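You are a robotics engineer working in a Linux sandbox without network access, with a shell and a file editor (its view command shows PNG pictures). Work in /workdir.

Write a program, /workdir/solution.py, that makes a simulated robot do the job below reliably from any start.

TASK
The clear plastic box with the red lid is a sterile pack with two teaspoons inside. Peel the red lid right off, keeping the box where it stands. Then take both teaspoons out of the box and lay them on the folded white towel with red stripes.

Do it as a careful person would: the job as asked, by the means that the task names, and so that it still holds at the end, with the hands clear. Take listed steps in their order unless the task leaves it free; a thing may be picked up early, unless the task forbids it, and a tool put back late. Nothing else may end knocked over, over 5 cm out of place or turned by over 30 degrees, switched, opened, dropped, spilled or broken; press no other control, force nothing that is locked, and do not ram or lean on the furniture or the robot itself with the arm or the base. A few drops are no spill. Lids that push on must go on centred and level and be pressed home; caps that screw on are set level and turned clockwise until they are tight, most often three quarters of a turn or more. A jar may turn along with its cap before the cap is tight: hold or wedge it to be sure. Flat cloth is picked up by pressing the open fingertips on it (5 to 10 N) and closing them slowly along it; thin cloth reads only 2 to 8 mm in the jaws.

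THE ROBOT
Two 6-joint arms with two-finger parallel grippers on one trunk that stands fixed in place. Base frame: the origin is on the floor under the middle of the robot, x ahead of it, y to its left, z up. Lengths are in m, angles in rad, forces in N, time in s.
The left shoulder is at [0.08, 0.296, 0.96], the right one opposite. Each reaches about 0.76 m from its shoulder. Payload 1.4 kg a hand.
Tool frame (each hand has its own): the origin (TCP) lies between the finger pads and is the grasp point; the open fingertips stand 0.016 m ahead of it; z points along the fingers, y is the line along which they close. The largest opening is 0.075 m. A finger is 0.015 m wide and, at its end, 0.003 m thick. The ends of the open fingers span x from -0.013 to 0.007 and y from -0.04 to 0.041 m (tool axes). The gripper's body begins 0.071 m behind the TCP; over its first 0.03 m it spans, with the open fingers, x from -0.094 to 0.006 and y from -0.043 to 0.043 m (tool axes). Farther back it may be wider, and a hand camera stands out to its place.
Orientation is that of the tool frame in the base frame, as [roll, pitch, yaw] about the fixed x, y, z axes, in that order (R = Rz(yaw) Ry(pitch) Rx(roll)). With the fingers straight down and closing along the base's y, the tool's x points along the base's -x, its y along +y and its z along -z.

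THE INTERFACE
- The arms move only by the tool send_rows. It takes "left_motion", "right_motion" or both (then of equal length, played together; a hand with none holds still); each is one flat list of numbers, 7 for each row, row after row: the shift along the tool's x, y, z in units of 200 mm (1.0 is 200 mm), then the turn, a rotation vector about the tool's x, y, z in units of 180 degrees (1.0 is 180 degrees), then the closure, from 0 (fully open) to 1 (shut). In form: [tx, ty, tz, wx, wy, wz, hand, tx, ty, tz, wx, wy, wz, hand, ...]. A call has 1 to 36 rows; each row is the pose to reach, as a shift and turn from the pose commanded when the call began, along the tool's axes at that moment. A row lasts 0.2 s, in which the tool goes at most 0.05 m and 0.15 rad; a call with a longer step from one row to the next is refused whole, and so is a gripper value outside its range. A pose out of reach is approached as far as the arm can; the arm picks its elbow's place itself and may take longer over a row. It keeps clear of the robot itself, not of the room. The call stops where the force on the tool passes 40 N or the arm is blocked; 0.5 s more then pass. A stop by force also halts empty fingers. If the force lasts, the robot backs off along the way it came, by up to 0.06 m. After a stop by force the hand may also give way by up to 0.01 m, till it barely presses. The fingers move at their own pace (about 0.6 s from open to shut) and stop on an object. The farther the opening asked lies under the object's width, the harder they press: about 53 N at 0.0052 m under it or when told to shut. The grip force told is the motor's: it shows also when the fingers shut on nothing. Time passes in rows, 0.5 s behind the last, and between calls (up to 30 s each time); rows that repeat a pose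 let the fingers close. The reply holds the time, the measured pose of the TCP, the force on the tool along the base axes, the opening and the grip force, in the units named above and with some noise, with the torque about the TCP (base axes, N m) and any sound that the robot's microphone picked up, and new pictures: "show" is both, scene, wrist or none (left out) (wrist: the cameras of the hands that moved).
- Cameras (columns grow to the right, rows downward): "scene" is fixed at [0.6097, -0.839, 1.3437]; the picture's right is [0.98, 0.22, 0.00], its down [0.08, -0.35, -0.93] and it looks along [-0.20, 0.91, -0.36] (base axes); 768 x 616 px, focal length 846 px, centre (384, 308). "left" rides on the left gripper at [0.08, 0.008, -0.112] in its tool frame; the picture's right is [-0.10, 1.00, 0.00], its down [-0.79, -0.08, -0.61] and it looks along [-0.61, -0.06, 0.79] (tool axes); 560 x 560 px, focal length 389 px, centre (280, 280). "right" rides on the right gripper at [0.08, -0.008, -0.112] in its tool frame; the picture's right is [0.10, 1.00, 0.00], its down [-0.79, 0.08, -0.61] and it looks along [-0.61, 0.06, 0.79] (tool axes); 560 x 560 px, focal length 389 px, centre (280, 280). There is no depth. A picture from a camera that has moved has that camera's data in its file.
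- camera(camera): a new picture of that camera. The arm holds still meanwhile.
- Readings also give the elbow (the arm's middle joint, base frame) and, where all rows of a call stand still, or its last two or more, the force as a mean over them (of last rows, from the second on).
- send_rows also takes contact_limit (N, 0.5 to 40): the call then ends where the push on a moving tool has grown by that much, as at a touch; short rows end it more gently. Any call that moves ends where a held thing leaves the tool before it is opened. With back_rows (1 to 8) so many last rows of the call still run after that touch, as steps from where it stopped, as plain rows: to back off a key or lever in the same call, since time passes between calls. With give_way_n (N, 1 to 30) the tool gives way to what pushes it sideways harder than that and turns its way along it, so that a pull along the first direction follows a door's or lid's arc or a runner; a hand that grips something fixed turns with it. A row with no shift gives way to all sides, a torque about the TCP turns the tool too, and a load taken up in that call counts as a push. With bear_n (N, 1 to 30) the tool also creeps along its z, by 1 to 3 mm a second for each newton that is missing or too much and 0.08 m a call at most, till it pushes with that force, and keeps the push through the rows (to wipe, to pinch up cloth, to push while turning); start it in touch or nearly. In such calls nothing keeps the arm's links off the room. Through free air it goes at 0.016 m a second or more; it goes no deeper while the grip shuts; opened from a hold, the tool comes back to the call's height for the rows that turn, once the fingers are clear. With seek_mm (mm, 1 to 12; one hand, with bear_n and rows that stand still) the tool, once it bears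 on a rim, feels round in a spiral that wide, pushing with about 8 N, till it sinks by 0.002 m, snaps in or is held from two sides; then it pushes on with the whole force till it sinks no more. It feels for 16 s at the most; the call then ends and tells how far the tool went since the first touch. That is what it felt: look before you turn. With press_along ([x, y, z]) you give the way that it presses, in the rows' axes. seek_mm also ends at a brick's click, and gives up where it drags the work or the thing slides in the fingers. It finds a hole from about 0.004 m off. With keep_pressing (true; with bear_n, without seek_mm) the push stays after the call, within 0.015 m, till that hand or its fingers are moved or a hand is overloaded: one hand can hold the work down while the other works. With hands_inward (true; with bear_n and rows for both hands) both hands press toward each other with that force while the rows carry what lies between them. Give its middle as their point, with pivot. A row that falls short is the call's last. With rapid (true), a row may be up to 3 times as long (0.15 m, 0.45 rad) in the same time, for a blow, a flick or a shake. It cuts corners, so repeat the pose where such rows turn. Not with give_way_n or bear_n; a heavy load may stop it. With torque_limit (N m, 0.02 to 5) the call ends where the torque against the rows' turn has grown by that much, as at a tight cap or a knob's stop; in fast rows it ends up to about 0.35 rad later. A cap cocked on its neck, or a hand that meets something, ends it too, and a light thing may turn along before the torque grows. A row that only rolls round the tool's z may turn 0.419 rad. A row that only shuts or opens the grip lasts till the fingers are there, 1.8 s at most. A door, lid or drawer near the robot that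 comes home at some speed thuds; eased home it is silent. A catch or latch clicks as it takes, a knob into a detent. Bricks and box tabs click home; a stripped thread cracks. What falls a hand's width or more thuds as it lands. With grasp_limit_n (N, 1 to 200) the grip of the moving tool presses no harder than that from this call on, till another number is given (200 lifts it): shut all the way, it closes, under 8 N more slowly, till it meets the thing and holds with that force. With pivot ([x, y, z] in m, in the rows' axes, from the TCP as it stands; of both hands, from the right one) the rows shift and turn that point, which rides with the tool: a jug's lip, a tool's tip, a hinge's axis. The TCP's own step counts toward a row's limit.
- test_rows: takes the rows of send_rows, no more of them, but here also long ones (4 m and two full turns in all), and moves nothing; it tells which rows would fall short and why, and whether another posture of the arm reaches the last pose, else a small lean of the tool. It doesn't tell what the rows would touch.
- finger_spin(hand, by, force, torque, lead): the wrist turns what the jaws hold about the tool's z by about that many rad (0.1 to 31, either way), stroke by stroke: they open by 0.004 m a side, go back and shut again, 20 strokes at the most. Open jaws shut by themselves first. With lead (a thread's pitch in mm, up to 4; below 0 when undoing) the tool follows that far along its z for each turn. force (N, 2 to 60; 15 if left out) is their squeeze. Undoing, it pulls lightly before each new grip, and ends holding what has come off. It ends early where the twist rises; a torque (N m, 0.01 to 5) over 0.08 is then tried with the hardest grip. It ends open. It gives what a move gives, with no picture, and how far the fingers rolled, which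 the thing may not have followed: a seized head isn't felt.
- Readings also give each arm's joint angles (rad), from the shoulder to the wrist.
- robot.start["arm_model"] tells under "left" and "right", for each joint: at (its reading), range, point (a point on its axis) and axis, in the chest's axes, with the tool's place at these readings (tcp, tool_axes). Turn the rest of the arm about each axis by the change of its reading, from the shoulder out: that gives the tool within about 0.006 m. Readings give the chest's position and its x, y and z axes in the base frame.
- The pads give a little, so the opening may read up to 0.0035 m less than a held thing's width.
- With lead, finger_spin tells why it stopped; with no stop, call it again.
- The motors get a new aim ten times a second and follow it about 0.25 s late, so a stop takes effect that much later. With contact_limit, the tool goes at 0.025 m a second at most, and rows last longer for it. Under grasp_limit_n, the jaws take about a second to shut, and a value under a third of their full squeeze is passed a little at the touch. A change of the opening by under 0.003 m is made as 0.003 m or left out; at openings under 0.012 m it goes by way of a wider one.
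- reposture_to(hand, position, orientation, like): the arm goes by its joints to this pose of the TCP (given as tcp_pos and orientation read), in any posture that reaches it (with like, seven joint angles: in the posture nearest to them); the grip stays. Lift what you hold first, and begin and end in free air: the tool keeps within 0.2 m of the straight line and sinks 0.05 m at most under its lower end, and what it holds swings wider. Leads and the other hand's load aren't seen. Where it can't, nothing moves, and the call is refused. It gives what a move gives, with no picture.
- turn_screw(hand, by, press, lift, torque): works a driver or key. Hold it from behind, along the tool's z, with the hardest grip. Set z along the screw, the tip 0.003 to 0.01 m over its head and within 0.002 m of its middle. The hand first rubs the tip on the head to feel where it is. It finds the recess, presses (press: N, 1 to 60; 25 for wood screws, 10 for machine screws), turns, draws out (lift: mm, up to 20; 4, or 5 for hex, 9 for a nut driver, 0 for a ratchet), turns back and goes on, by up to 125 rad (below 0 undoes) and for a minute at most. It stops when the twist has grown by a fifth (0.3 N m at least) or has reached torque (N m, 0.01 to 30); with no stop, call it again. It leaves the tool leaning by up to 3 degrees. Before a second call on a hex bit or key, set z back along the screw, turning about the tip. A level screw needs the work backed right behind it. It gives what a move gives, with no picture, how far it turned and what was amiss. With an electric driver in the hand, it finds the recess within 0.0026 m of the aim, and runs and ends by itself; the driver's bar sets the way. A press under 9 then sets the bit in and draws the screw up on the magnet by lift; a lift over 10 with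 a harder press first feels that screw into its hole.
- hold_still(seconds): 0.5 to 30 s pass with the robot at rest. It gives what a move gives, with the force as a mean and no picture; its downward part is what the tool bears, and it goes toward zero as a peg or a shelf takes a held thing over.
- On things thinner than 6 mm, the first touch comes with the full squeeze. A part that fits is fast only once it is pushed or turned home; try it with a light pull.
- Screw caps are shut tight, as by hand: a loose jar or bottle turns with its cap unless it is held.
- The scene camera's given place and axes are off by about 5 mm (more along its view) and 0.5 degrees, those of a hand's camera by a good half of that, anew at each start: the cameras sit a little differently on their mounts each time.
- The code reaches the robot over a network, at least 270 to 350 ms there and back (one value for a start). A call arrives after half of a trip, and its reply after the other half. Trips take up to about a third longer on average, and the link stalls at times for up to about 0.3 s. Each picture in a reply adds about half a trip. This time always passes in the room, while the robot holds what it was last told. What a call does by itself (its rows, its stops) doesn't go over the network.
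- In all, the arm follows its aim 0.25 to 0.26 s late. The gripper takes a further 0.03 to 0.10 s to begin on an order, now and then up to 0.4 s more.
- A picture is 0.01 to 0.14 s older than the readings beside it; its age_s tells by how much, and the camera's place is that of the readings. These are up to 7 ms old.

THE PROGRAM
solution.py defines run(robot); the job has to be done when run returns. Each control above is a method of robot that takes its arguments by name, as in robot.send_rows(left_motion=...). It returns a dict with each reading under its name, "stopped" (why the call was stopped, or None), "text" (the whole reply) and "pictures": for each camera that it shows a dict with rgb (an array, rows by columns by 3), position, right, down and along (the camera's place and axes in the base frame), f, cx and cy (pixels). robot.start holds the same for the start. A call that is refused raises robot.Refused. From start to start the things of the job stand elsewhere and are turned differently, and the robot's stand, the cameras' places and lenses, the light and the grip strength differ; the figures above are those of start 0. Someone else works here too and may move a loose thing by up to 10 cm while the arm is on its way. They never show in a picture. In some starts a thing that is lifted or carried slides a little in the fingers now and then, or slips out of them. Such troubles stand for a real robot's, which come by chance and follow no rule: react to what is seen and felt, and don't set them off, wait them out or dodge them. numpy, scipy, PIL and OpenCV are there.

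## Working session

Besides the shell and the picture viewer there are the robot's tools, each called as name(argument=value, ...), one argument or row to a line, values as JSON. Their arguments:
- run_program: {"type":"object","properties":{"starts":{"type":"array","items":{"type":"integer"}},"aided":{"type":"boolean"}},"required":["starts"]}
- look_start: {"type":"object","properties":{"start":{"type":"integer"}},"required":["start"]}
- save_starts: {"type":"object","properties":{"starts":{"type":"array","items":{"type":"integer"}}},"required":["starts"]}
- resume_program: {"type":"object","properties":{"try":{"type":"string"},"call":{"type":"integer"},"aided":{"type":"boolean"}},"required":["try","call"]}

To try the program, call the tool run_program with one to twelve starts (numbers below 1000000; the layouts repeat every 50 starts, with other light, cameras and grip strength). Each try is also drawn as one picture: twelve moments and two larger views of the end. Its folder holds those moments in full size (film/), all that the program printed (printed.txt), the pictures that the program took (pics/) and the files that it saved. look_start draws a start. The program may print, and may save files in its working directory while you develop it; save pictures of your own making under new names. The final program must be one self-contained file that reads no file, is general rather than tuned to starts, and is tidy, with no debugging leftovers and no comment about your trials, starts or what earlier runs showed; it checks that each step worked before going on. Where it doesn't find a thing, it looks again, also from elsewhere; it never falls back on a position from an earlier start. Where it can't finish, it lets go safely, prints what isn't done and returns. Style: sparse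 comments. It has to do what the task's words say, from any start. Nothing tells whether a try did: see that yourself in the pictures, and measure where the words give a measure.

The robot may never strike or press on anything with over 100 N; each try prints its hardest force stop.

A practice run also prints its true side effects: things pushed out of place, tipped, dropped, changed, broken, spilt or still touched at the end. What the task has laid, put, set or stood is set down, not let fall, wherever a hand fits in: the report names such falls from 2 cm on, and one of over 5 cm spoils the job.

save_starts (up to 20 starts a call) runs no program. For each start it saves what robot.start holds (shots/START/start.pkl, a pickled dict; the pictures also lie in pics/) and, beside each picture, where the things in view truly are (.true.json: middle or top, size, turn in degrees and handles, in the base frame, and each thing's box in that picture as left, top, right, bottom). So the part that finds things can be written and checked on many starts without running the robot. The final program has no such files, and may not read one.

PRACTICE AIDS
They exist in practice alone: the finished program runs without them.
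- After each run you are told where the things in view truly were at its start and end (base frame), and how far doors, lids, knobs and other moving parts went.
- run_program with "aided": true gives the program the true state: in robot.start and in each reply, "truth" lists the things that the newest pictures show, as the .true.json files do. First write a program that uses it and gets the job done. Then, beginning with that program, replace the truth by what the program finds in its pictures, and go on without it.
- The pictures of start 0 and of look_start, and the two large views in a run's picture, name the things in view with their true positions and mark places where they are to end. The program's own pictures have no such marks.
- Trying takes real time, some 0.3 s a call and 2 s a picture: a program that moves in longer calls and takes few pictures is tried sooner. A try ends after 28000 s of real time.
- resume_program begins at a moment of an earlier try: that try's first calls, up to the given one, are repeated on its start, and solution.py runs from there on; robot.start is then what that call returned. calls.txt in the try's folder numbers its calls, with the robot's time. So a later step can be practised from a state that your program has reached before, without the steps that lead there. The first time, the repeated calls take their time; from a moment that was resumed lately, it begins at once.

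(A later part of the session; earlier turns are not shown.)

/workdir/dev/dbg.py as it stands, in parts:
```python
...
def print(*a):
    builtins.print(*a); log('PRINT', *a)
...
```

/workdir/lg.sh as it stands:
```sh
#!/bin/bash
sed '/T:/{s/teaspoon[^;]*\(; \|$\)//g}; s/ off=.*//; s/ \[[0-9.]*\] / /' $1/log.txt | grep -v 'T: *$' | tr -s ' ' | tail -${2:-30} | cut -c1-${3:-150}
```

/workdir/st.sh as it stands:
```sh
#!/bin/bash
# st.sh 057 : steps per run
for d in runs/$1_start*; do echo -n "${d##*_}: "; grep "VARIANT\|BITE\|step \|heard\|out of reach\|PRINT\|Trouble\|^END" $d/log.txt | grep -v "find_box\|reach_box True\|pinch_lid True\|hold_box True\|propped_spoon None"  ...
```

View /workdir/runs/062_start252/film.png

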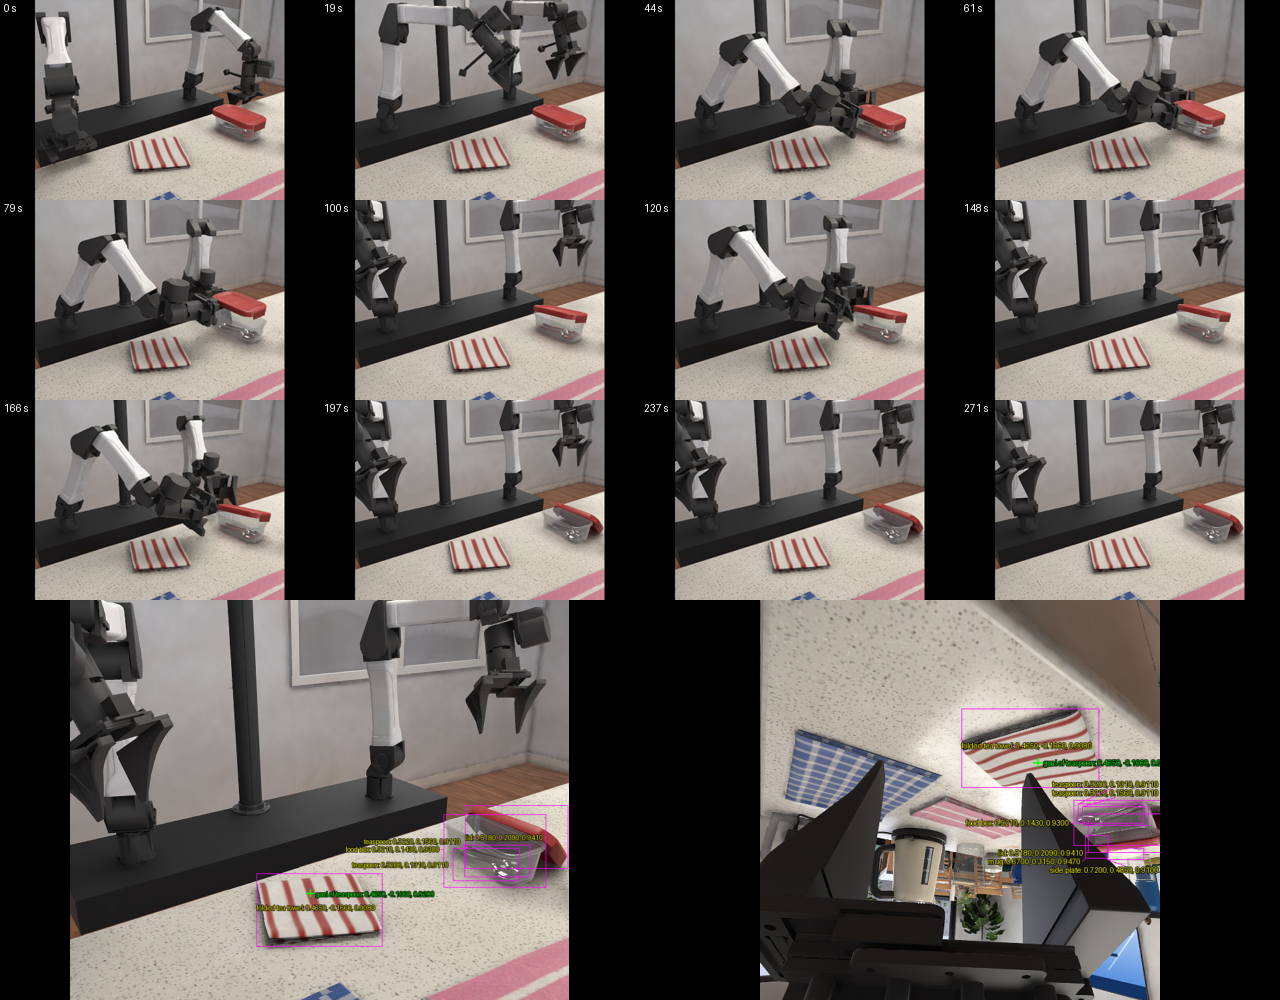

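```bash
cd /workdir && ./st.sh 062 700; python3 dev/sum.py 062 | cut -c1-200; ./lg.sh runs/062_start252 400 170 | head -120
```

```text
start139:  heard: pop;pop_lid True;free_lid True;lid_is_off True [ 560. -316.] 75;lay_spoon True;lay_spoon True;

start252:  heard: pop;pop_lid True;free_lid False;pinch_lid False;pinch_lid False;PRINT Not done: the lid is not off and 2 of 2 teaspoons are not on the towel (the box with the red lid is not to be seen).;

start39:  heard: pop;pop_lid True;free_lid True;lid_is_off True [ 552. -304.] 82;lay_spoon True;lay_spoon True;

start80:  heard: pop;pop_lid True;free_lid True;lid_is_off True [668. -48.] -82;lay_spoon True; left OOR: row 1 (row 1: the arm can't take that pose from this posture; short by 0.0 m and 0.052 rad);lay_spoon True;

start81:  heard: pop;pop_lid True;free_lid True;lid_is_off True [ 512. -316.] -30;lay_spoon True;lay_spoon True;

start82:  heard: pop;pop_lid True;free_lid True;lid_is_off True [ 584. -344.] 75;lay_spoon True;lay_spoon True;

start84:  heard: pop;pop_lid True;free_lid True;lid_is_off True [680. -16.] -90;lay_spoon True;lay_spoon True;

start87:  heard: pop;pop_lid True;free_lid True;lid_is_off True [ 508. -268.] -23;lay_spoon True;lay_spoon True;

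start88:  heard: pop;pop_lid True;free_lid True;lid_is_off True [ 576. -308.] 82;lay_spoon True;lay_spoon True;

start89:  heard: pop;pop_lid True;free_lid True;lid_is_off True [ 584. -316.] 82;lay_spoon True;lay_spoon True;

062_start39 hold 67.7 70.0 pulls 6 tilt 0 free 67.1  | lay_lid/move:left | (left, 0, 54) 0.64 F; (left, 0, 54) 0.59 F z28/53 z25/54 | | l:67F,63F,25F r:54F,29F l:49F,34F,34F r:55F,48F,24F
062_start80 hold 67.5 70.4 pulls 7 tilt 0 free 66.9  | lay_lid/move:left | (left, 0, 54) 0.60 F; (left, 0, 54) 0.54 F z26/43 z28/42 | | l:65F,62F,18F r:57F,19F l:45F,39F,22F r:59F,52F,48F
062_start81 hold 68.6 pulls 5 tilt 0 free 67.7  | lay_lid/move:left | (left, 0, 54) 0.57 F; (left, 0, 54) 0.59 F z25/53 z27/53 | | l:60F,58F,23F r:57F,33F,21F l:50F,24F,24F r:54F,44F,34F
062_start82 hold 67.7 69.8 pulls 6 tilt 0 free 64.3  | lay_lid/move:left | (left, 0, 54) 0.53 F; (left, 0, 54) 0.46 F z24/48 z26/47 | | l:60F,52F,20F r:58F,28F,22F l:38F,27F,24F r:53F,51F
062_start84 hold 67.8 69.7 pulls 7 tilt 0 free 66.1  | lay_lid/move:left | (left, 0, 54) 0.56 F; (left, 0, 54) 0.47 F z24/49 z26/50 | | l:60F,56F,31F r:60F,22F,18F l:47F,27F,26F r:57F,55F
062_start87 hold 67.5 69.3 pulls 7 tilt 0 free 65.3  | lay_lid/move:left | (left, 0, 54) 0.62 F; (left, 0, 54) 0.56 F z24/53 z23/54 | | l:53F,52F r:54F,17F,16F l:47F,21F,19F r:54F,53F
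062_start88 hold 66.1 69.9 pulls 7 tilt 0 free 70.3  | lay_lid/move:left | (left, 0, 54) 0.63 F; (left, 0, 54) 0.60 F z25/50 z28/50 | | l:66F,61F,28F r:65F,32F,30F r:62F,28F l:51F,38F,28F r:64F,50F,30
062_start89 hold 68.0 70.0 pulls 6 tilt 0 free 63.9  | lay_lid/move:left | (left, 0, 54) 0.60 F; (left, 0, 54) 0.54 F z26/53 z30/53 | | l:60F,55F,36F r:45F,30F,18F l:45F,38F,25F r:48F,47F,45F
062_start139 hold 70.2 pulls 6 tilt 0 free 63.4  | lay_lid/move:left | (left, 0, 54) 0.63 F; (left, 0, 54) 0.55 F z28/53 z26/53 | | l:63F,54F,22F r:53F,25F,23F l:45F,38F,29F r:53F,46F,27F
062_start252 hold 69.0 pulls 7 tilt 0 free 46.0 BAD free_lid pinch_lid pinch_lid | free_lid/jaws:left |  | |
 see_lid scene True share=0.94 chi=0.4 box=[514.1 124. ] 0.0 
#1 run/survey L tip=[-157. 189.4 124.7] dip=68 lead=[3. 0.7 1.1] F=[-3.3 -0.2 -2.4] w=75.0 g=0 
#1 run/survey R tip=[-158.4 -300.5 164.4] dip=68 lead=[0.7 1.3 0.4] F=[-3.1 -2.3 -3.2] w=75.0 g=0 
#2 look_from/move L tip=[-157.4 189.1 124.6] dip=68 lead=[ 1. -0. -0.1] F=[-1.3 0.5 -0.8] w=75.0 g=0 
 tips left True [-0.3 -1.4 -1.4]
#4 look_from/move R tip=[-158.3 -300.8 164.4] dip=68 lead=[ 0.6 0.8 -0.4] F=[-2.6 -1.9 -2.2] w=75.0 g=0 
 tips right True [ 2.2 -1.1 0.7]
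#6 look_from/move R tip=[-112.4 -112.8 148.2] dip=48 lead=[1.3 4.5 0.3] F=[-2.3 -2.4 -2.3] w=75.0 g=0 
 see_lid right True share=0.98 chi=3.2 box=[507.8 123.5] -0.0 
#8 look_from/move R tip=[-123.2 -450.1 175.3] dip=66 lead=[ 0.6 -0.2 -0.3] F=[-1.5 0.5 -1.6] w=75.0 g=0 
#10 look_from/move R tip=[-123. -249.3 176.4] dip=66 lead=[ 0. 0.1 -1.8] F=[-3.6 -3.4 -4. ] w=75.0 g=0 
 see_towel right True 0.81 [ 464. -172.] 67
#12 look_from/move R tip=[-111.4 -112.8 147.7] dip=48 lead=[-1.9 2.5 -5.9] F=[1.4 1. 4.1] w=75.0 g=0 
 see_lid right True share=0.99 chi=0.1 box=[507.8 123.4] -0.0 
#14 look_from/move R tip=[ -64.9 -116.2 113.4] dip=25 lead=[-1.4 -1. -5.5] F=[ 0.3 -0.1 2.4] w=75.0 g=0 
 see_lid right True share=0.93 chi=1.5 box=[508. 123.3] -0.1 
#16 look_from/move R tip=[-52.8 -94.2 80. ] dip=15 lead=[-3. 0.6 -4.6] F=[ 0.1 -0.3 2.3] w=75.0 g=0 
 see_lid right True share=0.81 chi=2.8 box=[507.4 123.6] 0.1 
#18 look_from/move L tip=[-120.9 25.8 136.9] dip=55 lead=[ 3.1 -0.4 0.9] F=[-2.3 2.6 -2.7] w=75.0 g=0 
 see_lid left True share=0.95 chi=1.8 box=[506.1 125.9] 0.2 
#20 look_from/move L tip=[-106.8 29.7 109.1] dip=25 lead=[-0.4 1.3 -0.6] F=[ 1.6 -2.3 2.4] w=75.0 g=0 
 see_lid left True share=0.96 chi=3.3 box=[505.7 126. ] 0.2 
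#22 reach_box/move L tip=[-92.2 20.6 42.8] dip=10 lead=[-0.9 1.2 -2.8] F=[-2.4 0.9 1.8] w=75.0 g=0 
#23 reach_box/move L tip=[-83.9 17.5 11.1] dip=8 lead=[-0.1 1.6 -2.7] F=[0.5 0.5 5.8] w=75.0 g=0 
 see_lid right True share=0.87 chi=1.4 box=[505.6 126.1] 0.3 
#25 reach_box/move L tip=[-57.9 8.4 7.4] dip=3 lead=[ 2.3 0.1 -0.3] F=[-1.6 -0.1 0.1] w=75.0 g=0 
#26 reach_box/move L tip=[-50.6 5.9 7.3] dip=3 lead=[ 1.6 -0.2 -4.5] F=[-2.3 0.3 3.1] w=75.0 g=0 
 step reach_box True
 see_lid right True share=0.83 chi=2.5 box=[505.5 126.1] 0.4 
#28 pinch_lid/move R tip=[-48.1 -70.8 69.2] dip=15 lead=[ 0.1 1.8 -2. ] F=[-4.3 -1.6 0.9] w=45.0 g=0 
 see_lid right True share=0.71 chi=3.4 box=[505.5 126.2] 0.5 
#30 pinch_lid/move R tip=[-43.6 -43.7 59.4] dip=15 lead=[ 0.5 3.4 -2.1] F=[-3.7 -1.8 0.8] w=45.0 g=0 
#31 pinch_lid/settle R tip=[-44.2 -41.6 59.7] dip=15 lead=[-3.1 1.2 -5.5] F=[-1.7 -0.8 1.7] w=45.0 g=0 
#32 pinch_lid/settle R tip=[-43.3 -43.9 59.2] dip=15 lead=[-3.7 -1.2 -1.3] F=[1.2 1.1 0.2] w=45.0 g=0 
#33 pinch_lid/settle R tip=[-44.5 -42.4 58.5] dip=15 lead=[-3.1 -0.7 -3.3] F=[ 2.1 0.3 -0.5] w=45.0 g=0 
#34 pinch_lid/jaws R tip=[-44.6 -42.5 59.4] dip=15 lead=[-3. -0.6 -4.1] F=[ 0.8 -0.7 0.3] w=16.5 g=51 
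 step pinch_lid True
#35 hold_box/jaws L tip=[-50. 4.3 6.9] dip=3 lead=[ 1.4 0.9 -1.9] F=[-1.2 0.5 0.6] w=69.0 g=5 
 step hold_box True
#36 pop_lid/load R tip=[-45.9 -41.2 59.9] dip=15 lead=[-17.3 2.2 -3.9] F=[ 4.2 0.4 -0.4] w=16.5 g=51 
#36 pop_lid/load L tip=[-49.4 5.5 7.4] dip=3 lead=[5.9 4.7 7.1] F=[-1.7 0.1 -0.2] w=69.0 g=5 
#37 pop_lid/load R tip=[-47.8 -40.4 60.2] dip=15 lead=[-40.1 4.4 -7.2] F=[ 3.1 -1.6 1.5] w=16.5 g=52 
#37 pop_lid/load L tip=[-49. 6.1 7.6] dip=3 lead=[13.5 12.3 17.2] F=[-7.4 1.2 1.4] w=69.0 g=5 
#38 pop_lid/jaws L tip=[-49. 5.9 7.7] dip=3 lead=[13.5 12.5 17.2] F=[-7.1 1. 2.3] w=68.5 g=18 
#39 pop_lid/load R tip=[-47.5 -40.3 61.2] dip=14 lead=[-39.5 5.7 4.4] F=[ 5.9 0.4 -0.8] w=16.5 g=51 
#39 pop_lid/load L tip=[-49.4 5.8 7. ] dip=4 lead=[ 9. 15.1 -0.9] F=[-5.2 1.1 1.7] w=68.5 g=18 
#40 pop_lid/load R tip=[-47.4 -40.4 61.5] dip=14 lead=[-39.3 6.4 10.4] F=[ 4.5 0.7 -1.9] w=16.5 g=51 
#40 pop_lid/load L tip=[-49.6 5.4 6.6] dip=3 lead=[ 6.3 16.9 -9.7] F=[-6.8 0.6 1.6] w=68.5 g=17 
#41 pop_lid/load R tip=[-47.6 -40.6 61.9] dip=14 lead=[-38.9 7.1 16.3] F=[ 6.5 -0.9 -2.4] w=16.5 g=51 
#41 pop_lid/load L tip=[-49.7 5.4 6.1] dip=4 lead=[ 3.3 18.4 -18.3] F=[-6.7 0.7 3.9] w=68.5 g=18 
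#42 pop_lid/load R tip=[-47.7 -40.3 62.5] dip=14 lead=[-38.7 7.3 22. ] F=[ 3. -0.5 -3.7] w=16.5 g=50 
#42 pop_lid/load L tip=[-49.9 5.3 5.7] dip=4 lead=[ 0.1 20.2 -26.9] F=[-4.9 0.3 2.4] w=68.3 g=17 
#43 pop_lid/load R tip=[-52.6 -38.5 79.2] dip=12 lead=[-34.4 6.2 12.2] F=[ 4.1 -0.8 -2.7] w=16.0 g=51 
#43 pop_lid/load L tip=[-50.2 5.6 6.2] dip=4 lead=[ -3.3 21.5 -36.3] F=[-6.5 0.7 5.7] w=68.0 g=20 
 heard: pop
#44 g/pop_lid L tip=[-50.5 3.2 7.1] dip=3 lead=[ 1.9 1.9 -2.1] F=[-1.3 0.3 -0.4] w=67.5 g=17 
#44 g/pop_lid R tip=[-45.2 -42.1 69. ] dip=13 lead=[ -2.5 -0.9 -13.5] F=[0.2 0.5 1.6] w=15.8 g=51 
#45 open_hand/jaws L tip=[-50.4 3.2 7. ] dip=3 lead=[ 1.8 1.9 -2. ] F=[-1. 0.7 -1.5] w=75.0 g=0 
 step pop_lid True
#46 free_lid/move L tip=[-79.3 13.7 7.3] dip=5 lead=[-0.9 0.2 4.4] F=[ 1.9 -0.6 -2.5] w=75.0 g=0 
#47 free_lid/move R tip=[-43.3 -42.9 68.6] dip=2 lead=[-2.9 -1.6 -5.7] F=[-2.5 0.4 2.1] w=15.8 g=51 
#48 free_lid/move R tip=[-45.5 -49.7 96.1] dip=-5 lead=[ 0.1 -2. -3.3] F=[-0.4 -0.5 1.8] w=15.8 g=51 
#49 free_lid/move R tip=[-44.8 -50. 104.3] dip=4 lead=[ 1.9 -0. 10.3] F=[-1. 0.2 -2.5] w=15.8 g=51 
#50 free_lid/move L tip=[-57. 4.1 7.9] dip=4 lead=[-0.3 0.7 1.8] F=[ 1.1 -0.5 -2. ] w=75.0 g=0 
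#51 free_lid/jaws L tip=[-56.6 4.5 9.9] dip=3 lead=[0. 0. 0.] F=[-1. -1.1 0. ] w=46.0 g=0 stopped in row 2 (left hand): the held thing left the tool; the commanded pose i
#52 open_hand/jaws L tip=[-56.8 4.1 9.9] dip=3 lead=[ 0.2 0.4 -0. ] F=[-0.3 -0.1 0.1] w=75.0 g=0 
#53 free_lid/move L tip=[-79.3 14. 7.5] dip=4 lead=[-0.9 0. 4.3] F=[ 1.8 0.9 -3.2] w=75.0 g=0 
#54 free_lid/move R tip=[-42.7 -41. 78.4] dip=12 lead=[-1.7 1. -3.3] F=[-0.6 -0.1 -1.3] w=15.8 g=51 
 step free_lid False
#55 open_hand/jaws R tip=[-41.6 -38.4 99.4] dip=10 lead=[ -1.3 -0.4 -19.5] F=[ 2.1 -0.1 1.9] w=74.2 g=0 
#56 withdraw/move R tip=[-48. -72.7 107.1] dip=11 lead=[-1.1 -2.5 6.2] F=[ 4.3 3.4 -0.7] w=74.5 g=0 
#57 park/move R tip=[-173.1 -502.7 157.3] dip=61 lead=[-1. -0.3 -1.5] F=[ 1.1 -0.2 1.4] w=74.5 g=0 
#58 open_hand/jaws L tip=[-79.7 13.9 7.6] dip=4 lead=[-0.7 0.2 3. ] F=[ 1.5 0.3 -2.4] w=75.0 g=0 
#59 withdraw/move L tip=[-112.1 26.1 17.8] dip=5 lead=[-1. 0.1 -0.7] F=[ 2.2 -0.1 -6.1] w=75.0 g=0 
#60 park/move L tip=[-167.6 251.5 155.6] dip=61 lead=[1. 2.4 0.1] F=[-3.3 -3. -5.1] w=75.0 g=0 
 see_lid scene True share=0.96 chi=20.5 box=[503.1 131.7] -0.3 [ -0.9 2.2 7.3 -12. -7.8 -0.1]
 step find_box None
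#62 look_from/move R tip=[-112.1 -112.9 146.4] dip=49 lead=[2. 3.4 2.1] F=[-2.5 -3.9 -3.1] w=74.5 g=0 
 see_lid right True share=0.99 chi=6.7 box=[505.6 129. ] -0.8 [ 0.3 0.9 11.3 -12. -7.9 -0.2]
#64 look_from/move R tip=[ -66.1 -115.8 111.2] dip=25 lead=[-0.3 -1.4 -3.3] F=[-0.1 0.2 1.6] w=74.5 g=0 
 see_lid right True share=0.87 chi=1.5 box=[506. 128.6] -0.9 [ 0.5 0.8 11.6 -12. -7.9 -0.2]
#66 look_from/move R tip=[-54.6 -94.1 78.1] dip=15 lead=[-1.3 0.4 -2.8] F=[-0.6 -0.6 1. ] w=74.5 g=0 
 see_lid right True share=0.74 chi=4.5 box=[505.5 128.8] -0.8 [ 0.5 1.1 11.5 -12. -7.8 -0.2]
#68 look_from/move L tip=[-119.7 26.6 136.8] dip=55 lead=[ 2. -1. 1.2] F=[-4.1 2.6 -4. ] w=75.0 g=0 
 see_lid left True share=0.98 chi=2.8 box=[505.4 128.7] -0.7 [ 0.4 1. 11.9 -12.1 -7.8 -0.2]
#70 look_from/move L tip=[-107.1 30.9 108.6] dip=25 lead=[-0.1 0. -0.1] F=[ 3.2 -1.8 0.8] w=75.0 g=0 
 see_lid left True share=0.99 chi=1.7 box=[505.2 128.9] -0.6 [ 0.3 1. 12.1 -12.2 -7.7 -0.2]
#72 reach_box/move L tip=[-92.4 21.5 42. ] dip=11 lead=[-0.8 0.1 -2.2] F=[-0.3 0. 2.7] w=75.0 g=0 
#73 reach_box/move L tip=[-83.4 17.5 9.7] dip=8 lead=[-0.7 1.5 -1.3] F=[ 0. -0.4 2.7] w=75.0 g=0 
 see_lid right True share=0.80 chi=2.1 box=[505.1 128.9] -0.6 [ 0.4 1. 12. -12.2 -7.7 -0.2]
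#75 reach_box/move L tip=[-57.6 10.4 6.5] dip=4 lead=[ 2.4 -0.6 0.5] F=[-2.4 0.9 2.3] w=75.0 g=0 
#76 reach_box/move L tip=[-50.7 6.2 6.3] dip=4 lead=[ 1.3 -1.3 -3.6] F=[-2.1 1.7 0.8] w=75.0 g=0 
 step reach_box True
 see_lid right True share=0.69 chi=7.4 box=[505. 128.7] -0.5 [ 0.4 1.1 12. -12.2 -7.7 -0.2]
#78 pinch_lid/move R tip=[-48.4 -72.9 84.8] dip=15 lead=[ 0.8 2.7 -1.9] F=[-5.5 -2.9 -0.3] w=44.5 g=0 
 see_lid right True share=0.76 chi=7.3 box=[504.9 128.6] -0.5 [ 0.5 1.1 12. -12.2 -7.7 -0.2]
#80 pinch_lid/move R tip=[-44.3 -44.5 75.7] dip=15 lead=[ 1.5 3. -2.6] F=[-3.5 -2.3 1.7] w=44.5 g=0 
#81 pinch_lid/settle R tip=[-42.8 -43. 75.1] dip=15 lead=[-2.4 0.7 -8. ] F=[ 1.3 -1. 2.1] w=44.5 g=0 
#82 pinch_lid/settle R tip=[-43.7 -45.3 72.9] dip=15 lead=[-3.4 -1.5 -0.9] F=[ 1.1 1.5 -0.1] w=44.5 g=0 
#83 pinch_lid/jaws R tip=[-45.4 -45.6 70.1] dip=15 lead=[-1.6 -1.2 1.8] F=[ 2.6 1.2 -0.2] w=0.0 g=39 
 step pinch_lid False
#84 open_hand/jaws R tip=[-45.5 -44.2 86.3] dip=14 lead=[ -1.6 -2.5 -13.9] F=[0.3 0.4 1.5] w=75.0 g=0 
#85 withdraw/move R tip=[-50.3 -77.3 98.3] dip=13 lead=[-3.1 -3. 4.6] F=[ 4.1 1.8 -1.3] w=75.0 g=0 
#86 park/move R tip=[-163.4 -507.1 156.7] dip=60 lead=[-1.8 -0.9 -0.9] F=[ 2.4 -1.7 2.5] w=75.0 g=0 
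#87 open_hand/jaws L tip=[-50.4 5.6 6.2] dip=4 lead=[ 0.9 -0.8 -3.6] F=[-0.9 1.6 1.2] w=75.0 g=0 
#88 withdraw/move L tip=[-84.7 18. 15.1] dip=4 lead=[-1.3 0. 0. ] F=[ 2.6 0.2 -4.8] w=75.0 g=0 
#89 park/move L tip=[-171.9 246. 155.8] dip=60 lead=[ 1.8 2.7 -0.1] F=[-2.6 -2. -2.1] w=75.0 g=0 
 see_lid scene False share=0.93 chi=31.3 box=[503.8 149.1] -1.0 [ 0.5 1.1 12. -12.4 -7.8 -0.2]
 see_lid scene True share=0.93 chi=17.2 box=[503.4 151.4] -0.7 [ 0.5 1.1 11.9 -12.5 -7.8 -0.2]
 step find_box None
#92 look_from/move R tip=[-111.9 -113.4 149.7] dip=48 lead=[ 1.8 4. -1.1] F=[-2. -3.4 -3.6] w=75.0 g=0 
 see_lid right True share=0.98 chi=26.4 box=[502.9 152.6] -0.6 [ 0.5 1.1 11.6 -12.6 -7.8 -0.2]
#94 look_from/move R tip=[ -66.6 -116.2 114.5] dip=25 lead=[ 0.3 -1. -6.7] F=[ 0.3 -0.3 2.4] w=75.0 g=0 
 see_lid right True share=0.88 chi=27.6 box=[503.5 152.2] -0.8 [ 0.5 1.1 11.4 -12.8 -7.8 -0.2]
#96 look_from/move R tip=[-53.1 -94. 83.6] dip=15 lead=[-1.3 -1.2 -8.4] F=[0.2 0. 1.7] w=75.0 g=0 
 see_lid right True share=0.78 chi=28.6 box=[503.9 152.3] -0.9 [ 0.5 1.1 11.3 -12.9 -7.8 -0.2]
#98 look_from/move L tip=[-121.1 26.7 135.6] dip=55 lead=[ 3.5 -0.8 2.3] F=[-2.7 1.1 -2.4] w=75.0 g=0 
 see_lid left True share=0.98 chi=13.2 box=[502.4 151.8] -0.5 [ 0.4 1.1 11.2 -13. -7.8 -0.2]
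#100 look_from/move L tip=[-106.9 30. 108.3] dip=25 lead=[-0.4 0.8 0.1] F=[ 1.8 -1.4 1.5] w=75.0 g=0 
 see_lid left True share=0.98 chi=23.7 box=[503. 151.8] -0.5 [ 0.4 1.1 11.1 -13.1 -7.7 -0.1]
```

```bash
cd /workdir && ls runs/062_start252/film runs/062_start252/pics | head -80; sed -n 48,60p runs/062_start252/calls.txt | cut -c1-200; for d in runs/062_start*; do echo $d; grep "free_lid/\|g/pop_lid R" $d/log.txt | sed 's/ off=.*//; s/ \[[0-9.]*\] / /' | tr -s ' ' | cut -c1-120; done | head -75
```

```text
runs/062_start252/film:
00_0s.png
01_19s.png
02_44s.png
03_61s.png
04_79s.png
05_100s.png
06_120s.png
07_148s.png
08_166s.png
09_197s.png
10_237s.png
11_271s.png

runs/062_start252/pics:
000_left.json
000_left.png
000_right.json
000_right.png
000_scene.json
000_scene.png
003_left.json
003_left.png
006_right.json
006_right.png
008_right.json
008_right.png
011_right.json
011_right.png
013_right.json
013_right.png
016_right.json
016_right.png
018_right.json
018_right.png
021_right.json
021_right.png
023_left.json
023_left.png
026_left.json
026_left.png
029_right.json
029_right.png
033_right.json
033_right.png
035_right.json
035_right.png
077_scene.json
077_scene.png
079_right.json
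079_right.png
082_right.json
082_right.png
084_right.json
084_right.png
086_left.json
086_left.png
089_left.json
089_left.png
093_right.json
093_right.png
096_right.json
096_right.png
098_right.json
098_right.png
112_scene.json
112_scene.png
113_scene.json
113_scene.png
115_right.json
115_right.png
118_right.json
118_right.png
120_right.json
120_right.png
122_left.json
122_left.png
124_left.json
124_left.png
128_right.json
48 71.1 s send_rows
49 72.7 s send_rows
50 75.5 s send_rows
51 79.1 s send_rows
52 80.6 s send_rows
53 82.2 s send_rows
54 85.3 s send_rows
55 86.9 s send_rows
56 88.9 s send_rows
57 92.8 s send_rows
58 94.0 s send_rows
59 96.1 s send_rows
60 99.7 s send_rows
runs/062_start139
#44 g/pop_lid R tip=[-44.4 -41.3 68.4] dip=14 lead=[-0.6 -0.3 -2.9] F=[ 4.6 0.9 -0.1] w=15.8 g=57 
#46 free_lid/move L tip=[-77.7 14.9 10.3] dip=3 lead=[-2. -0.5 2. ] F=[ 3.8 -1.3 -3.3] w=75.0 g=0 
#47 free_lid/move R tip=[-42.1 -41.4 69. ] dip=2 lead=[-3.4 -2.2 -6.7] F=[0.6 0.4 1.1] w=15.8 g=56 
#48 free_lid/move R tip=[-43.3 -48.6 96. ] dip=-5 lead=[ 1.1 -1.9 -1.7] F=[-2.7 -0.4 2.2] w=15.8 g=56 
#49 free_lid/move R tip=[-42.5 -49.1 104.4] dip=4 lead=[ 0. 0.2 10.2] F=[-3.8 -0.3 -1.9] w=15.8 g=56 
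#50 free_lid/move L tip=[-55.5 5.1 9.1] dip=3 lead=[-0.7 0.8 1.8] F=[ 2.1 -1.5 -2.6] w=75.0 g=0 
#51 free_lid/jaws L tip=[-55.9 5.5 8.9] dip=3 lead=[-0.3 0.4 2. ] F=[ 0.6 -1.1 0.2] w=63.4 g=7 
runs/062_start252
#44 g/pop_lid R tip=[-45.2 -42.1 69. ] dip=13 lead=[ -2.5 -0.9 -13.5] F=[0.2 0.5 1.6] w=15.8 g=51 
#46 free_lid/move L tip=[-79.3 13.7 7.3] dip=5 lead=[-0.9 0.2 4.4] F=[ 1.9 -0.6 -2.5] w=75.0 g=0 
#47 free_lid/move R tip=[-43.3 -42.9 68.6] dip=2 lead=[-2.9 -1.6 -5.7] F=[-2.5 0.4 2.1] w=15.8 g=51 
#48 free_lid/move R tip=[-45.5 -49.7 96.1] dip=-5 lead=[ 0.1 -2. -3.3] F=[-0.4 -0.5 1.8] w=15.8 g=51 
#49 free_lid/move R tip=[-44.8 -50. 104.3] dip=4 lead=[ 1.9 -0. 10.3] F=[-1. 0.2 -2.5] w=15.8 g=51 
#50 free_lid/move L tip=[-57. 4.1 7.9] dip=4 lead=[-0.3 0.7 1.8] F=[ 1.1 -0.5 -2. ] w=75.0 g=0 
#51 free_lid/jaws L tip=[-56.6 4.5 9.9] dip=3 lead=[0. 0. 0.] F=[-1. -1.1 0. ] w=46.0 g=0 stopped in row 2 (left hand): 
#53 free_lid/move L tip=[-79.3 14. 7.5] dip=4 lead=[-0.9 0. 4.3] F=[ 1.8 0.9 -3.2] w=75.0 g=0 
#54 free_lid/move R tip=[-42.7 -41. 78.4] dip=12 lead=[-1.7 1. -3.3] F=[-0.6 -0.1 -1.3] w=15.8 g=51 
runs/062_start39
#43 g/pop_lid R tip=[-44.3 -40.3 65.1] dip=14 lead=[ 1.2 -0.1 -8. ] F=[-5.2 -1.9 1. ] w=16.6 g=56 
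#45 free_lid/move L tip=[-74.7 14.1 10.1] dip=3 lead=[-2.6 0.2 1.5] F=[ 2.7 0.2 -2.7] w=75.1 g=0 
#46 free_lid/move R tip=[-42.1 -40.9 64.3] dip=3 lead=[-3.3 -1.7 -5.2] F=[-0.4 -0.1 1.2] w=16.4 g=56 
#47 free_lid/move R tip=[-44.6 -48.6 94.7] dip=-5 lead=[ 2. -0.6 -0.5] F=[-2.3 0. 0.7] w=16.0 g=56 
#48 free_lid/move R tip=[-45. -47.7 101.8] dip=4 lead=[1.3 1.5 9.7] F=[ 2.5 0. -2.4] w=16.0 g=56 
#49 free_lid/move L tip=[-54.4 4.1 8. ] dip=3 lead=[0.8 1.9 2.3] F=[ 2.4 -0.6 -0.8] w=75.1 g=0 
#50 free_lid/jaws L tip=[-54.5 4.4 8.1] dip=3 lead=[0.9 1.6 2.2] F=[ 2. -0.7 -0.5] w=67.1 g=7 
runs/062_start80
#44 g/pop_lid R tip=[-43.7 -41.5 65.2] dip=14 lead=[ 0.1 1.3 -8.2] F=[-6.1 -2.1 0.4] w=16.3 g=56 
#46 free_lid/move L tip=[-76.3 14. 7.1] dip=4 lead=[-1. -0.3 3.9] F=[ 2.5 0.1 -2.2] w=74.9 g=0 
#47 free_lid/move R tip=[-41.6 -41.8 62.4] dip=3 lead=[-3. -2.2 -3.4] F=[0.8 0.9 1.6] w=15.7 g=56 
#48 free_lid/move R tip=[-44.9 -48.7 89.7] dip=-4 lead=[ 1.1 -2.6 -0.9] F=[-1.2 0.7 0.9] w=15.7 g=56 
#49 free_lid/move R tip=[-42. -49.1 99.2] dip=4 lead=[ 1.2 -1.4 12.8] F=[ 0.4 -0.2 -3.1] w=15.7 g=56 
#50 free_lid/move L tip=[-52.8 3.9 7.1] dip=3 lead=[-1. 0.8 2.5] F=[ 2.5 -0.4 -2.6] w=74.9 g=0 
#51 free_lid/jaws L tip=[-52.6 4.4 7. ] dip=3 lead=[-1.2 0.3 2.6] F=[ 1. 0. -0.1] w=66.9 g=6 
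runs/062_start81
#40 g/pop_lid R tip=[-43.8 -42.3 62.1] dip=14 lead=[ -1.9 -2. -10.1] F=[3.5 1.1 0.7] w=16.8 g=50 
#42 free_lid/move L tip=[-76.4 14.8 7.3] dip=4 lead=[-2.5 -0.1 2.9] F=[ 1.7 -0.5 -2.4] w=74.9 g=0 
#43 free_lid/move R tip=[-42.9 -41.4 60.6] dip=3 lead=[-2.8 -2.9 -4.3] F=[0.7 0.8 1. ] w=16.5 g=49 
#44 free_lid/move R tip=[-44.6 -48.8 93.2] dip=-6 lead=[ 2. -2.4 -4.6] F=[-3.7 0.2 2.7] w=16.5 g=51 
#45 free_lid/move R tip=[-43.4 -48.9 101.3] dip=4 lead=[ 2.6 -2.3 6.4] F=[ 0.6 0.3 -1.7] w=16.5 g=50 
#46 free_lid/move L tip=[-53.3 5.5 7. ] dip=3 lead=[-2. 0.7 1.8] F=[ 1.3 -0.5 -0.9] w=74.9 g=0 
#47 free_lid/jaws L tip=[-53.6 5.6 7. ] dip=3 lead=[-1.7 0.6 1.8] F=[ 1.6 -1.4 -0.5] w=67.7 g=11 
runs/062_start82
#45 g/pop_lid R tip=[-45. -40.8 69.3] dip=14 lead=[ -2.3 -2. -12.6] F=[1.9 1. 1.4] w=15.8 g=50 
#47 free_lid/move L tip=[-75.4 14.5 7.9] dip=4 lead=[-0.6 2.2 4.6] F=[ 2.1 -1.3 -1.8] w=74.9 g=0 
#48 free_lid/move R tip=[-42.9 -40.9 71.5] dip=2 lead=[-2.5 -2.4 -9.3] F=[-1.1 -0.1 1.3] w=15.8 g=50 
#49 free_lid/move R tip=[-43.2 -48.1 96.6] dip=-5 lead=[-0.3 -2.5 -4.5] F=[0.4 0.5 0.7] w=15.8 g=50 
#50 free_lid/move R tip=[-43.9 -48.2 107.9] dip=4 lead=[ 1. -0.8 8.2] F=[-1.1 -0.1 -2.1] w=15.8 g=50 
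#51 free_lid/move L tip=[-51.7 8.6 7. ] dip=4 lead=[-0.8 -0.5 4. ] F=[ 1.8 0. -1.9] w=74.9 g=0 
#52 free_lid/jaws L tip=[-51.8 8.8 10.2] dip=3 lead=[-1. -0.7 0.3] F=[ 0.4 -0.3 -0.1] w=64.3 g=4 
runs/062_start84
#45 g/pop_lid R tip=[-44.7 -42.7 67.2] dip=14 lead=[ 0.8 -1. -13.1] F=[-1.6 -2. 1.6] w=16.1 g=55 
#47 free_lid/move L tip=[-75.9 14.8 8. ] dip=4 lead=[-1. 0.8 3.5] F=[ 2.9 -1.3 -2.6] w=75.0 g=0 
#48 free_lid/move R tip=[-44.9 -43.7 64.4] dip=2 lead=[-0.3 -1.5 -4.4] F=[0.3 0.4 0.5] w=15.8 g=56 
#49 free_lid/move R tip=[-44.7 -50.5 96. ] dip=-6 lead=[ 2.9 -1.5 -3.2] F=[-3.5 -1.5 1.8] w=15.8 g=55 
#50 free_lid/move R tip=[-44.4 -50. 103. ] dip=3 lead=[ 2.3 -1.2 11.3] F=[ 0.1 -0.4 -2. ] w=15.8 g=55 
#51 free_lid/move L tip=[-52.1 5.7 7.2] dip=3 lead=[-1.5 0.9 3. ] F=[ 2.6 -0.8 -1.5] w=75.0 g=0 
#52 free_lid/jaws L tip=[-52.7 5.2 7.2] dip=3 lead=[-0.9 1.3 3. ] F=[ 2.3 -0.8 0. ] w=66.1 g=5 
runs/062_start87
#48 g/pop_lid R tip=[-44.1 -39. 69.6] dip=13 lead=[ 0.3 -2. -4.7] F=[ 2.1 0.2 -0.2] w=15.8 g=59 
#50 free_lid/move L tip=[-76.3 12.5 11. ] dip=3 lead=[-1.2 0.5 0.1] F=[ 1.8 0.9 -1.8] w=74.5 g=0 
#51 free_lid/move R tip=[-45.6 -37.2 66.7] dip=2 lead=[ 0.6 -4.1 -3.3] F=[-0.6 1.1 0.6] w=15.8 g=59 
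#52 free_lid/move R tip=[-45.7 -45.8 96.4] dip=-6 lead=[ 2.6 -2.2 -0.3] F=[-2.4 -0.1 0.6] w=15.8 g=59 
#53 free_lid/move R tip=[-43.1 -46.3 105.8] dip=3 lead=[ 2.4 -1.7 10.1] F=[-0.5 0.2 -2.5] w=15.8 g=59 
#54 free_lid/move L tip=[-53.5 3.5 7.7] dip=3 lead=[-1. -0.2 2.1] F=[ 1.6 -1.1 -3.5] w=74.5 g=0 
#55 free_lid/jaws L tip=[-53.1 3.8 8.4] dip=3 lead=[-1.3 -0.5 1.4] F=[ 0.4 -0.7 0.3] w=65.3 g=4 
runs/062_start88
#47 g/pop_lid R tip=[-44.5 -41. 67.4] dip=14 lead=[ 0.5 -3.2 -1.9] F=[4.1 1.5 1.3] w=16.3 g=56 
#49 free_lid/move L tip=[-74.7 11.6 6.1] dip=4 lead=[-1.6 0.4 4.1] F=[ 2.3 -0.2 -3. ] w=74.9 g=0 
#50 free_lid/move R tip=[-46.5 -39. 63.1] dip=2 lead=[ 0.9 -4.1 -2. ] F=[-0.5 1.3 1.5] w=16.0 g=56 
#51 free_lid/move R tip=[-46. -47.5 98.1] dip=-5 lead=[ 2.7 -2. -1.3] F=[-2.8 -0.7 0.9] w=16.0 g=56 
#52 free_lid/move R tip=[-45.5 -48.4 102. ] dip=4 lead=[ 3.8 -1.5 12.1] F=[-1.8 -0.9 -2.2] w=16.0 g=56 
#53 free_lid/move L tip=[-51.7 1.9 6.4] dip=3 lead=[-1.3 1.1 2.4] F=[ 2.9 -0.5 -2.7] w=74.9 g=0 
#54 free_lid/jaws L tip=[-52.8 2.2 6.3] dip=3 lead=[-0.2 0.8 2.5] F=[ 1.5 -0.5 -0.5] w=70.3 g=7 
runs/062_start89
```

```bash
cd /workdir && python3 -c "
from PIL import Image
d='runs/062_start252/film/'
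ims=[Image.open(d+n) for n in ('03_61s.png','04_79s.png','05_100s.png','06_120s.png')]
print(ims[0].size)
W,H=ims[0].size
c=[i.crop((int(W*.55),int(H*.33),W,int(H*.78))).resize((690,554),Image.LANCZOS) for i in ims]
o=Image.new('RGB',(1380,1108))
for k,i in enumerate(c): o.paste(i,(690*(k%2),554*(k//2)))
o.save('pics/z.png')"; grep -n "#51\|#54" runs/062_start252/log.txt | cut -c1-500; sed -n 58,68p runs/062_start252/calls.txt
```

```text
(640, 400)
65:#51 [79.1] free_lid/jaws L tip=[-56.6   4.5   9.9] dip=3 lead=[0. 0. 0.] F=[-1.  -1.1  0. ] w=46.0 g=0 stopped in row 2 (left hand): the held thing left the tool; the commanded pose is now the 
68:#54 [85.3] free_lid/move R tip=[-42.7 -41.   78.4] dip=12 lead=[-1.7  1.  -3.3] F=[-0.6 -0.1 -1.3] w=15.8 g=51 
58 94.0 s send_rows
59 96.1 s send_rows
60 99.7 s send_rows
61 100.0 s camera
62 103.7 s send_rows
63 104.0 s camera
64 107.9 s send_rows
65 108.2 s camera
66 109.9 s send_rows
67 110.3 s camera
68 113.1 s send_rows
```

View /workdir/pics/z.png

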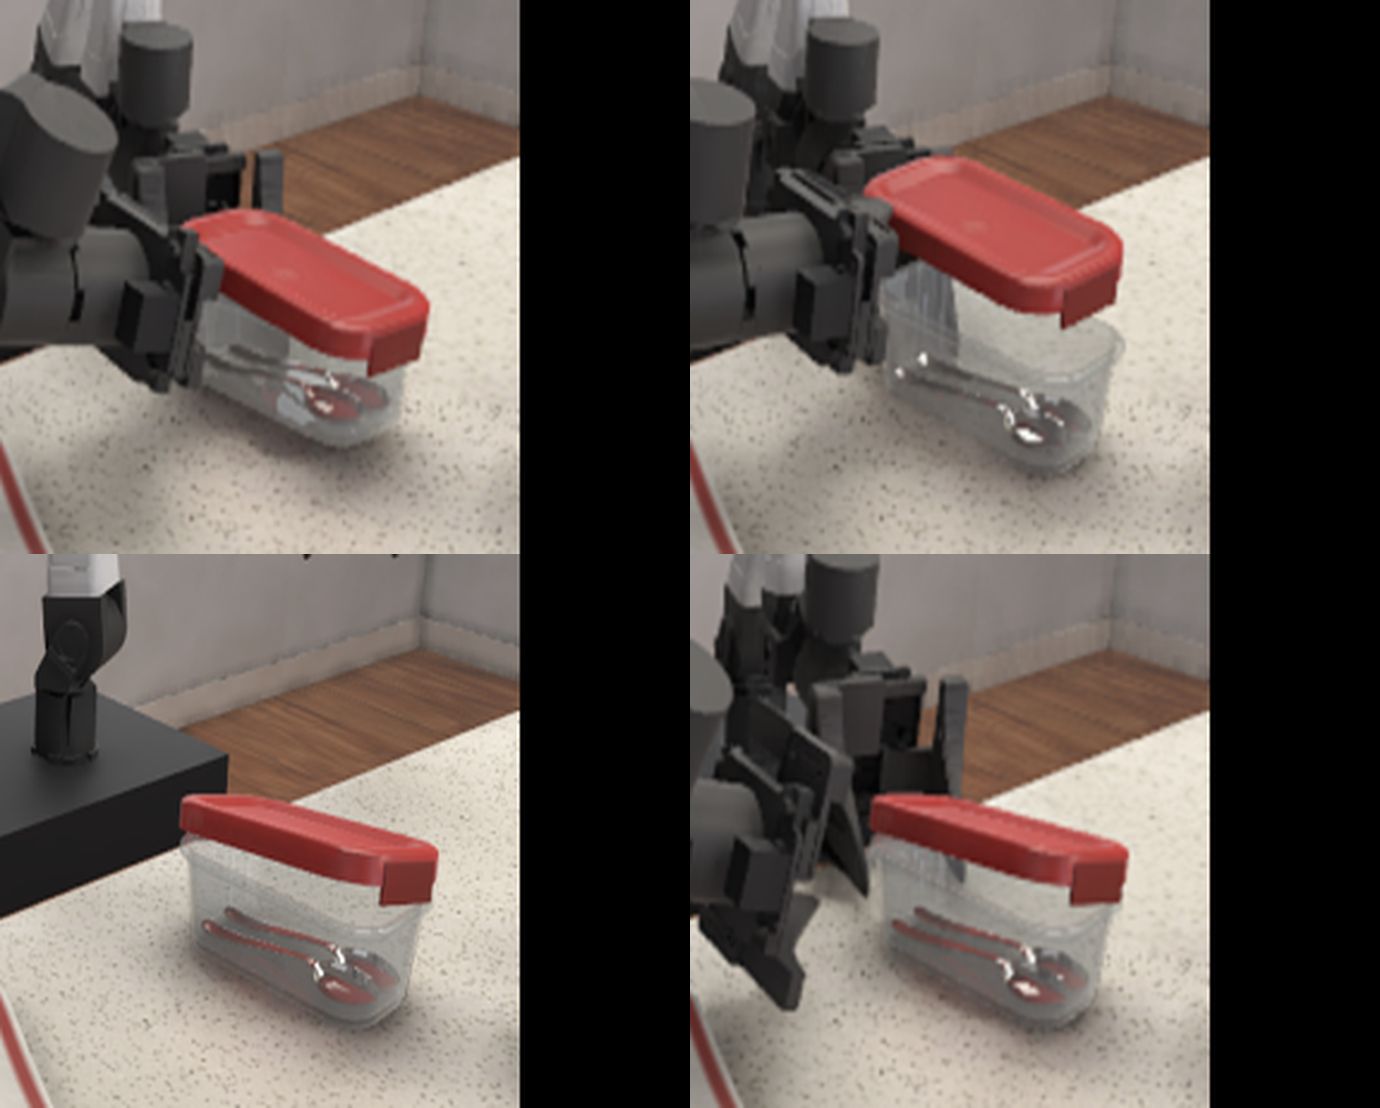

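```bash
cd /workdir && diff -r old/src_059 src; for r in 059 060 061; do python3 dev/sum.py $r | cut -c1-75; done; grep -h "held thing" runs/06*/log.txt | grep -v "lay_\|carry" | cut -c1-200 | head; cat dev/t_bite.py; cat dev/variant.txt
```

```text
diff -r old/src_059/d_arm.py src/d_arm.py
206c206
<             if arm.width > 0.072 and arm.grip < 3:
---
>             if arm.width > 0.074 and arm.grip < 3:
208c208
<             if arm.width > 0.072:
---
>             if arm.width > 0.071:
diff -r old/src_059/e_job.py src/e_job.py
209c209
<         self.move(left, backed(hold, 0.003), step=0.004)
---
>         self.move(left, backed(hold, 0.001), backed(hold, 0.005), step=0.004)
059_start57 hold 67.4 70.1 pulls 6 tilt 3 free 67.5  | lay_lid/move:left | 
059_start73 hold 67.3 69.9 pulls 7 tilt 7 free 66.6  | lay_lid/move:left | 
059_start107 hold 67.3 70.2 67.1 69.2 pulls 23 tilt 12 free 45.0 67.1 BAD f
059_start112 hold 69.1 pulls 6 tilt 2 free 70.0  | lay_lid/move:left |  | E
059_start127 hold 70.0 pulls 6 tilt 3 free 73.4  | open_hand/jaws:left lay_
059_start159 hold 69.2 pulls 6 tilt 2 free 70.0  | lay_lid/move:left |  | E
060_start200 hold 68.0 69.8 pulls 8 tilt 0 free 67.0  | lay_lid/move:left |
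060_start201 hold 68.0 70.3 pulls 6 tilt 0 free 70.3  | lay_lid/move:left |
060_start202 hold 70.4 pulls 7 tilt 0 free 72.6  | open_hand/jaws:left lay_
060_start203 hold 66.8 69.6 pulls 6 tilt 0 free 64.8  | lay_lid/move:left |
060_start205 hold 69.2 pulls 7 tilt 0 free 70.0  | lay_lid/move:left | (lef
060_start206 hold 68.3 pulls 7 tilt 0 free 66.7  | lay_lid/move:left | (lef
060_start208 hold 67.2 70.2 pulls 8 tilt 0 free 69.0  | lay_lid/move:left |
060_start210 hold 67.5 69.3 pulls 8 tilt 0 free 64.2 BAD lay_spoon | lay_li
060_start216 hold 69.8 pulls 5 tilt 0 free 69.9  | lay_lid/move:left | (lef
060_start217 hold 68.0 69.4 pulls 7 tilt 0 free 67.0  | lay_lid/move:left |
061_start30 hold 67.9 69.7 pulls 6 tilt 0 free 72.5  | open_hand/jaws:left 
061_start31 hold 68.0 70.1 pulls 7 tilt 0 free 67.0 BAD lay_spoon | lay_lid
061_start32 hold 67.9 70.6 pulls 7 tilt 0 free 69.8 BAD lay_spoon lay_spoon
061_start33 hold 64.7 69.0 pulls 8 tilt 0 free 66.4  | lay_lid/move:left | 
061_start34 hold 67.7 70.3 pulls 7 tilt 0 free 72.9  | open_hand/jaws:left 
061_start35 hold 66.7 69.0 pulls 6 tilt 0 free 68.0  | lay_lid/move:left | 
061_start36 hold 67.3 68.9 pulls 8 tilt 0 free 66.6  | lay_lid/move:left | 
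061_start37 hold 67.8 70.7 pulls 6 tilt 0 free 69.9  | lay_lid/move:left | 
061_start38 hold 67.4 69.9 pulls 6 tilt 0 free 67.4  | lay_lid/move:left | 
061_start39 hold 67.7 69.8 pulls 5 tilt 0 free 72.4  | lay_lid/move:left | 
#51 [80.0] open_hand/jaws L tip=[-50.4   3.6   8.9] dip=3 lead=[0. 0. 0.] F=[ 0.1  0.4 -0.8] w=68.6 g=5 stopped in row 2 (left hand): the held thing left the tool; the commanded pose is now the 
#53 [81.6] open_hand/jaws L tip=[-50.3   4.8   5.9] dip=4 lead=[0. 0. 0.] F=[-0.9 -0.2 -0.5] w=67.9 g=8 stopped in row 2 (left hand): the held thing left the tool; the commanded pose is now the 
#54 [82.3] open_hand/jaws L tip=[-46.8   5.7   8.8] dip=3 lead=[0. 0. 0.] F=[-1.7  0.7  0.4] w=69.0 g=6 stopped in row 2 (left hand): the held thing left the tool; the commanded pose is now the 
#51 [79.1] free_lid/jaws L tip=[-56.6   4.5   9.9] dip=3 lead=[0. 0. 0.] F=[-1.  -1.1  0. ] w=46.0 g=0 stopped in row 2 (left hand): the held thing left the tool; the commanded pose is now the 


def _run(robot):
    job = Job(robot); job.bite = float(variant()) / 1000; log('VARIANT', job.bite)
    job.survey(); job.remove_lid(); log('BITE', job.bite)
4
```

```bash
cd /workdir && grep -H "free_lid/jaws" runs/0[456]*/log.txt | grep -v " w=[67]" | sed 's/runs.//; s/.log.txt//; s/lead=.*F=/F=/' | tr -s ' ' | cut -c1-170
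```

```text
051_start109:#47 [69.8] free_lid/jaws L tip=[-52.9 7. 8.2] dip=4 F=[ 0.9 -0.9 2.7] w=50.9 g=0 
051_start58:#58 [92.0] free_lid/jaws L tip=[-51.5 3.5 6.7] dip=4 F=[ 1. -0.2 0.3] w=50.9 g=0 
053_start112:#52 [78.3] free_lid/jaws L tip=[-54.3 1.8 8.1] dip=3 F=[ 1.5 -1.4 -2.6] w=51.1 g=0 
053_start115:#51 [78.9] free_lid/jaws L tip=[-51.8 -0.9 6.9] dip=3 F=[ 3. -1. -1.9] w=51.2 g=0 
054_start109:#49 [72.0] free_lid/jaws L tip=[-58.9 -0.9 7.4] dip=5 F=[ 1. -0.2 -1.6] w=50.9 g=0 
054_start109:#99 [154.0] free_lid/jaws L tip=[-51. 3.3 13.2] dip=3 F=[ 1.6 -1.6 -3.6] w=50.9 g=0 
054_start109:#153 [241.0] free_lid/jaws L tip=[-51.3 1.2 11.5] dip=3 F=[ 0.5 -0.3 1.6] w=50.9 g=0 
054_start113:#49 [79.1] free_lid/jaws L tip=[-53.9 3.1 7.4] dip=3 F=[ 1.1 0.1 -1.9] w=51.1 g=0 
054_start115:#55 [83.2] free_lid/jaws L tip=[-49.3 6.2 7. ] dip=4 F=[ 1.7 0.3 -1.6] w=51.0 g=0 
057_start115:#55 [84.5] free_lid/jaws L tip=[-57.2 7.6 7.1] dip=3 F=[ 0.8 -0.2 -2.1] w=47.0 g=0 
058_start109:#52 [77.8] free_lid/jaws L tip=[-59.9 9.7 7.8] dip=4 F=[-2.1 1.5 1.4] w=41.9 g=0 
058_start109:#108 [170.0] free_lid/jaws L tip=[-58.5 9.4 6.1] dip=4 F=[-0.6 -0.1 -2.9] w=41.8 g=0 
058_start57:#50 [78.1] free_lid/jaws L tip=[-60.4 7. 6. ] dip=4 F=[-1.3 0.5 -1.2] w=41.9 g=0 
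059_start107:#58 [87.1] free_lid/jaws L tip=[-49.1 3.2 7.6] dip=4 F=[-1.3 0.5 1.1] w=45.0 g=0 
062_start252:#51 [79.1] free_lid/jaws L tip=[-56.6 4.5 9.9] dip=3 F=[-1. -1.1 0. ] w=46.0 g=0 stopped in row 2 (left hand): the held thing left the tool; the commanded po
```

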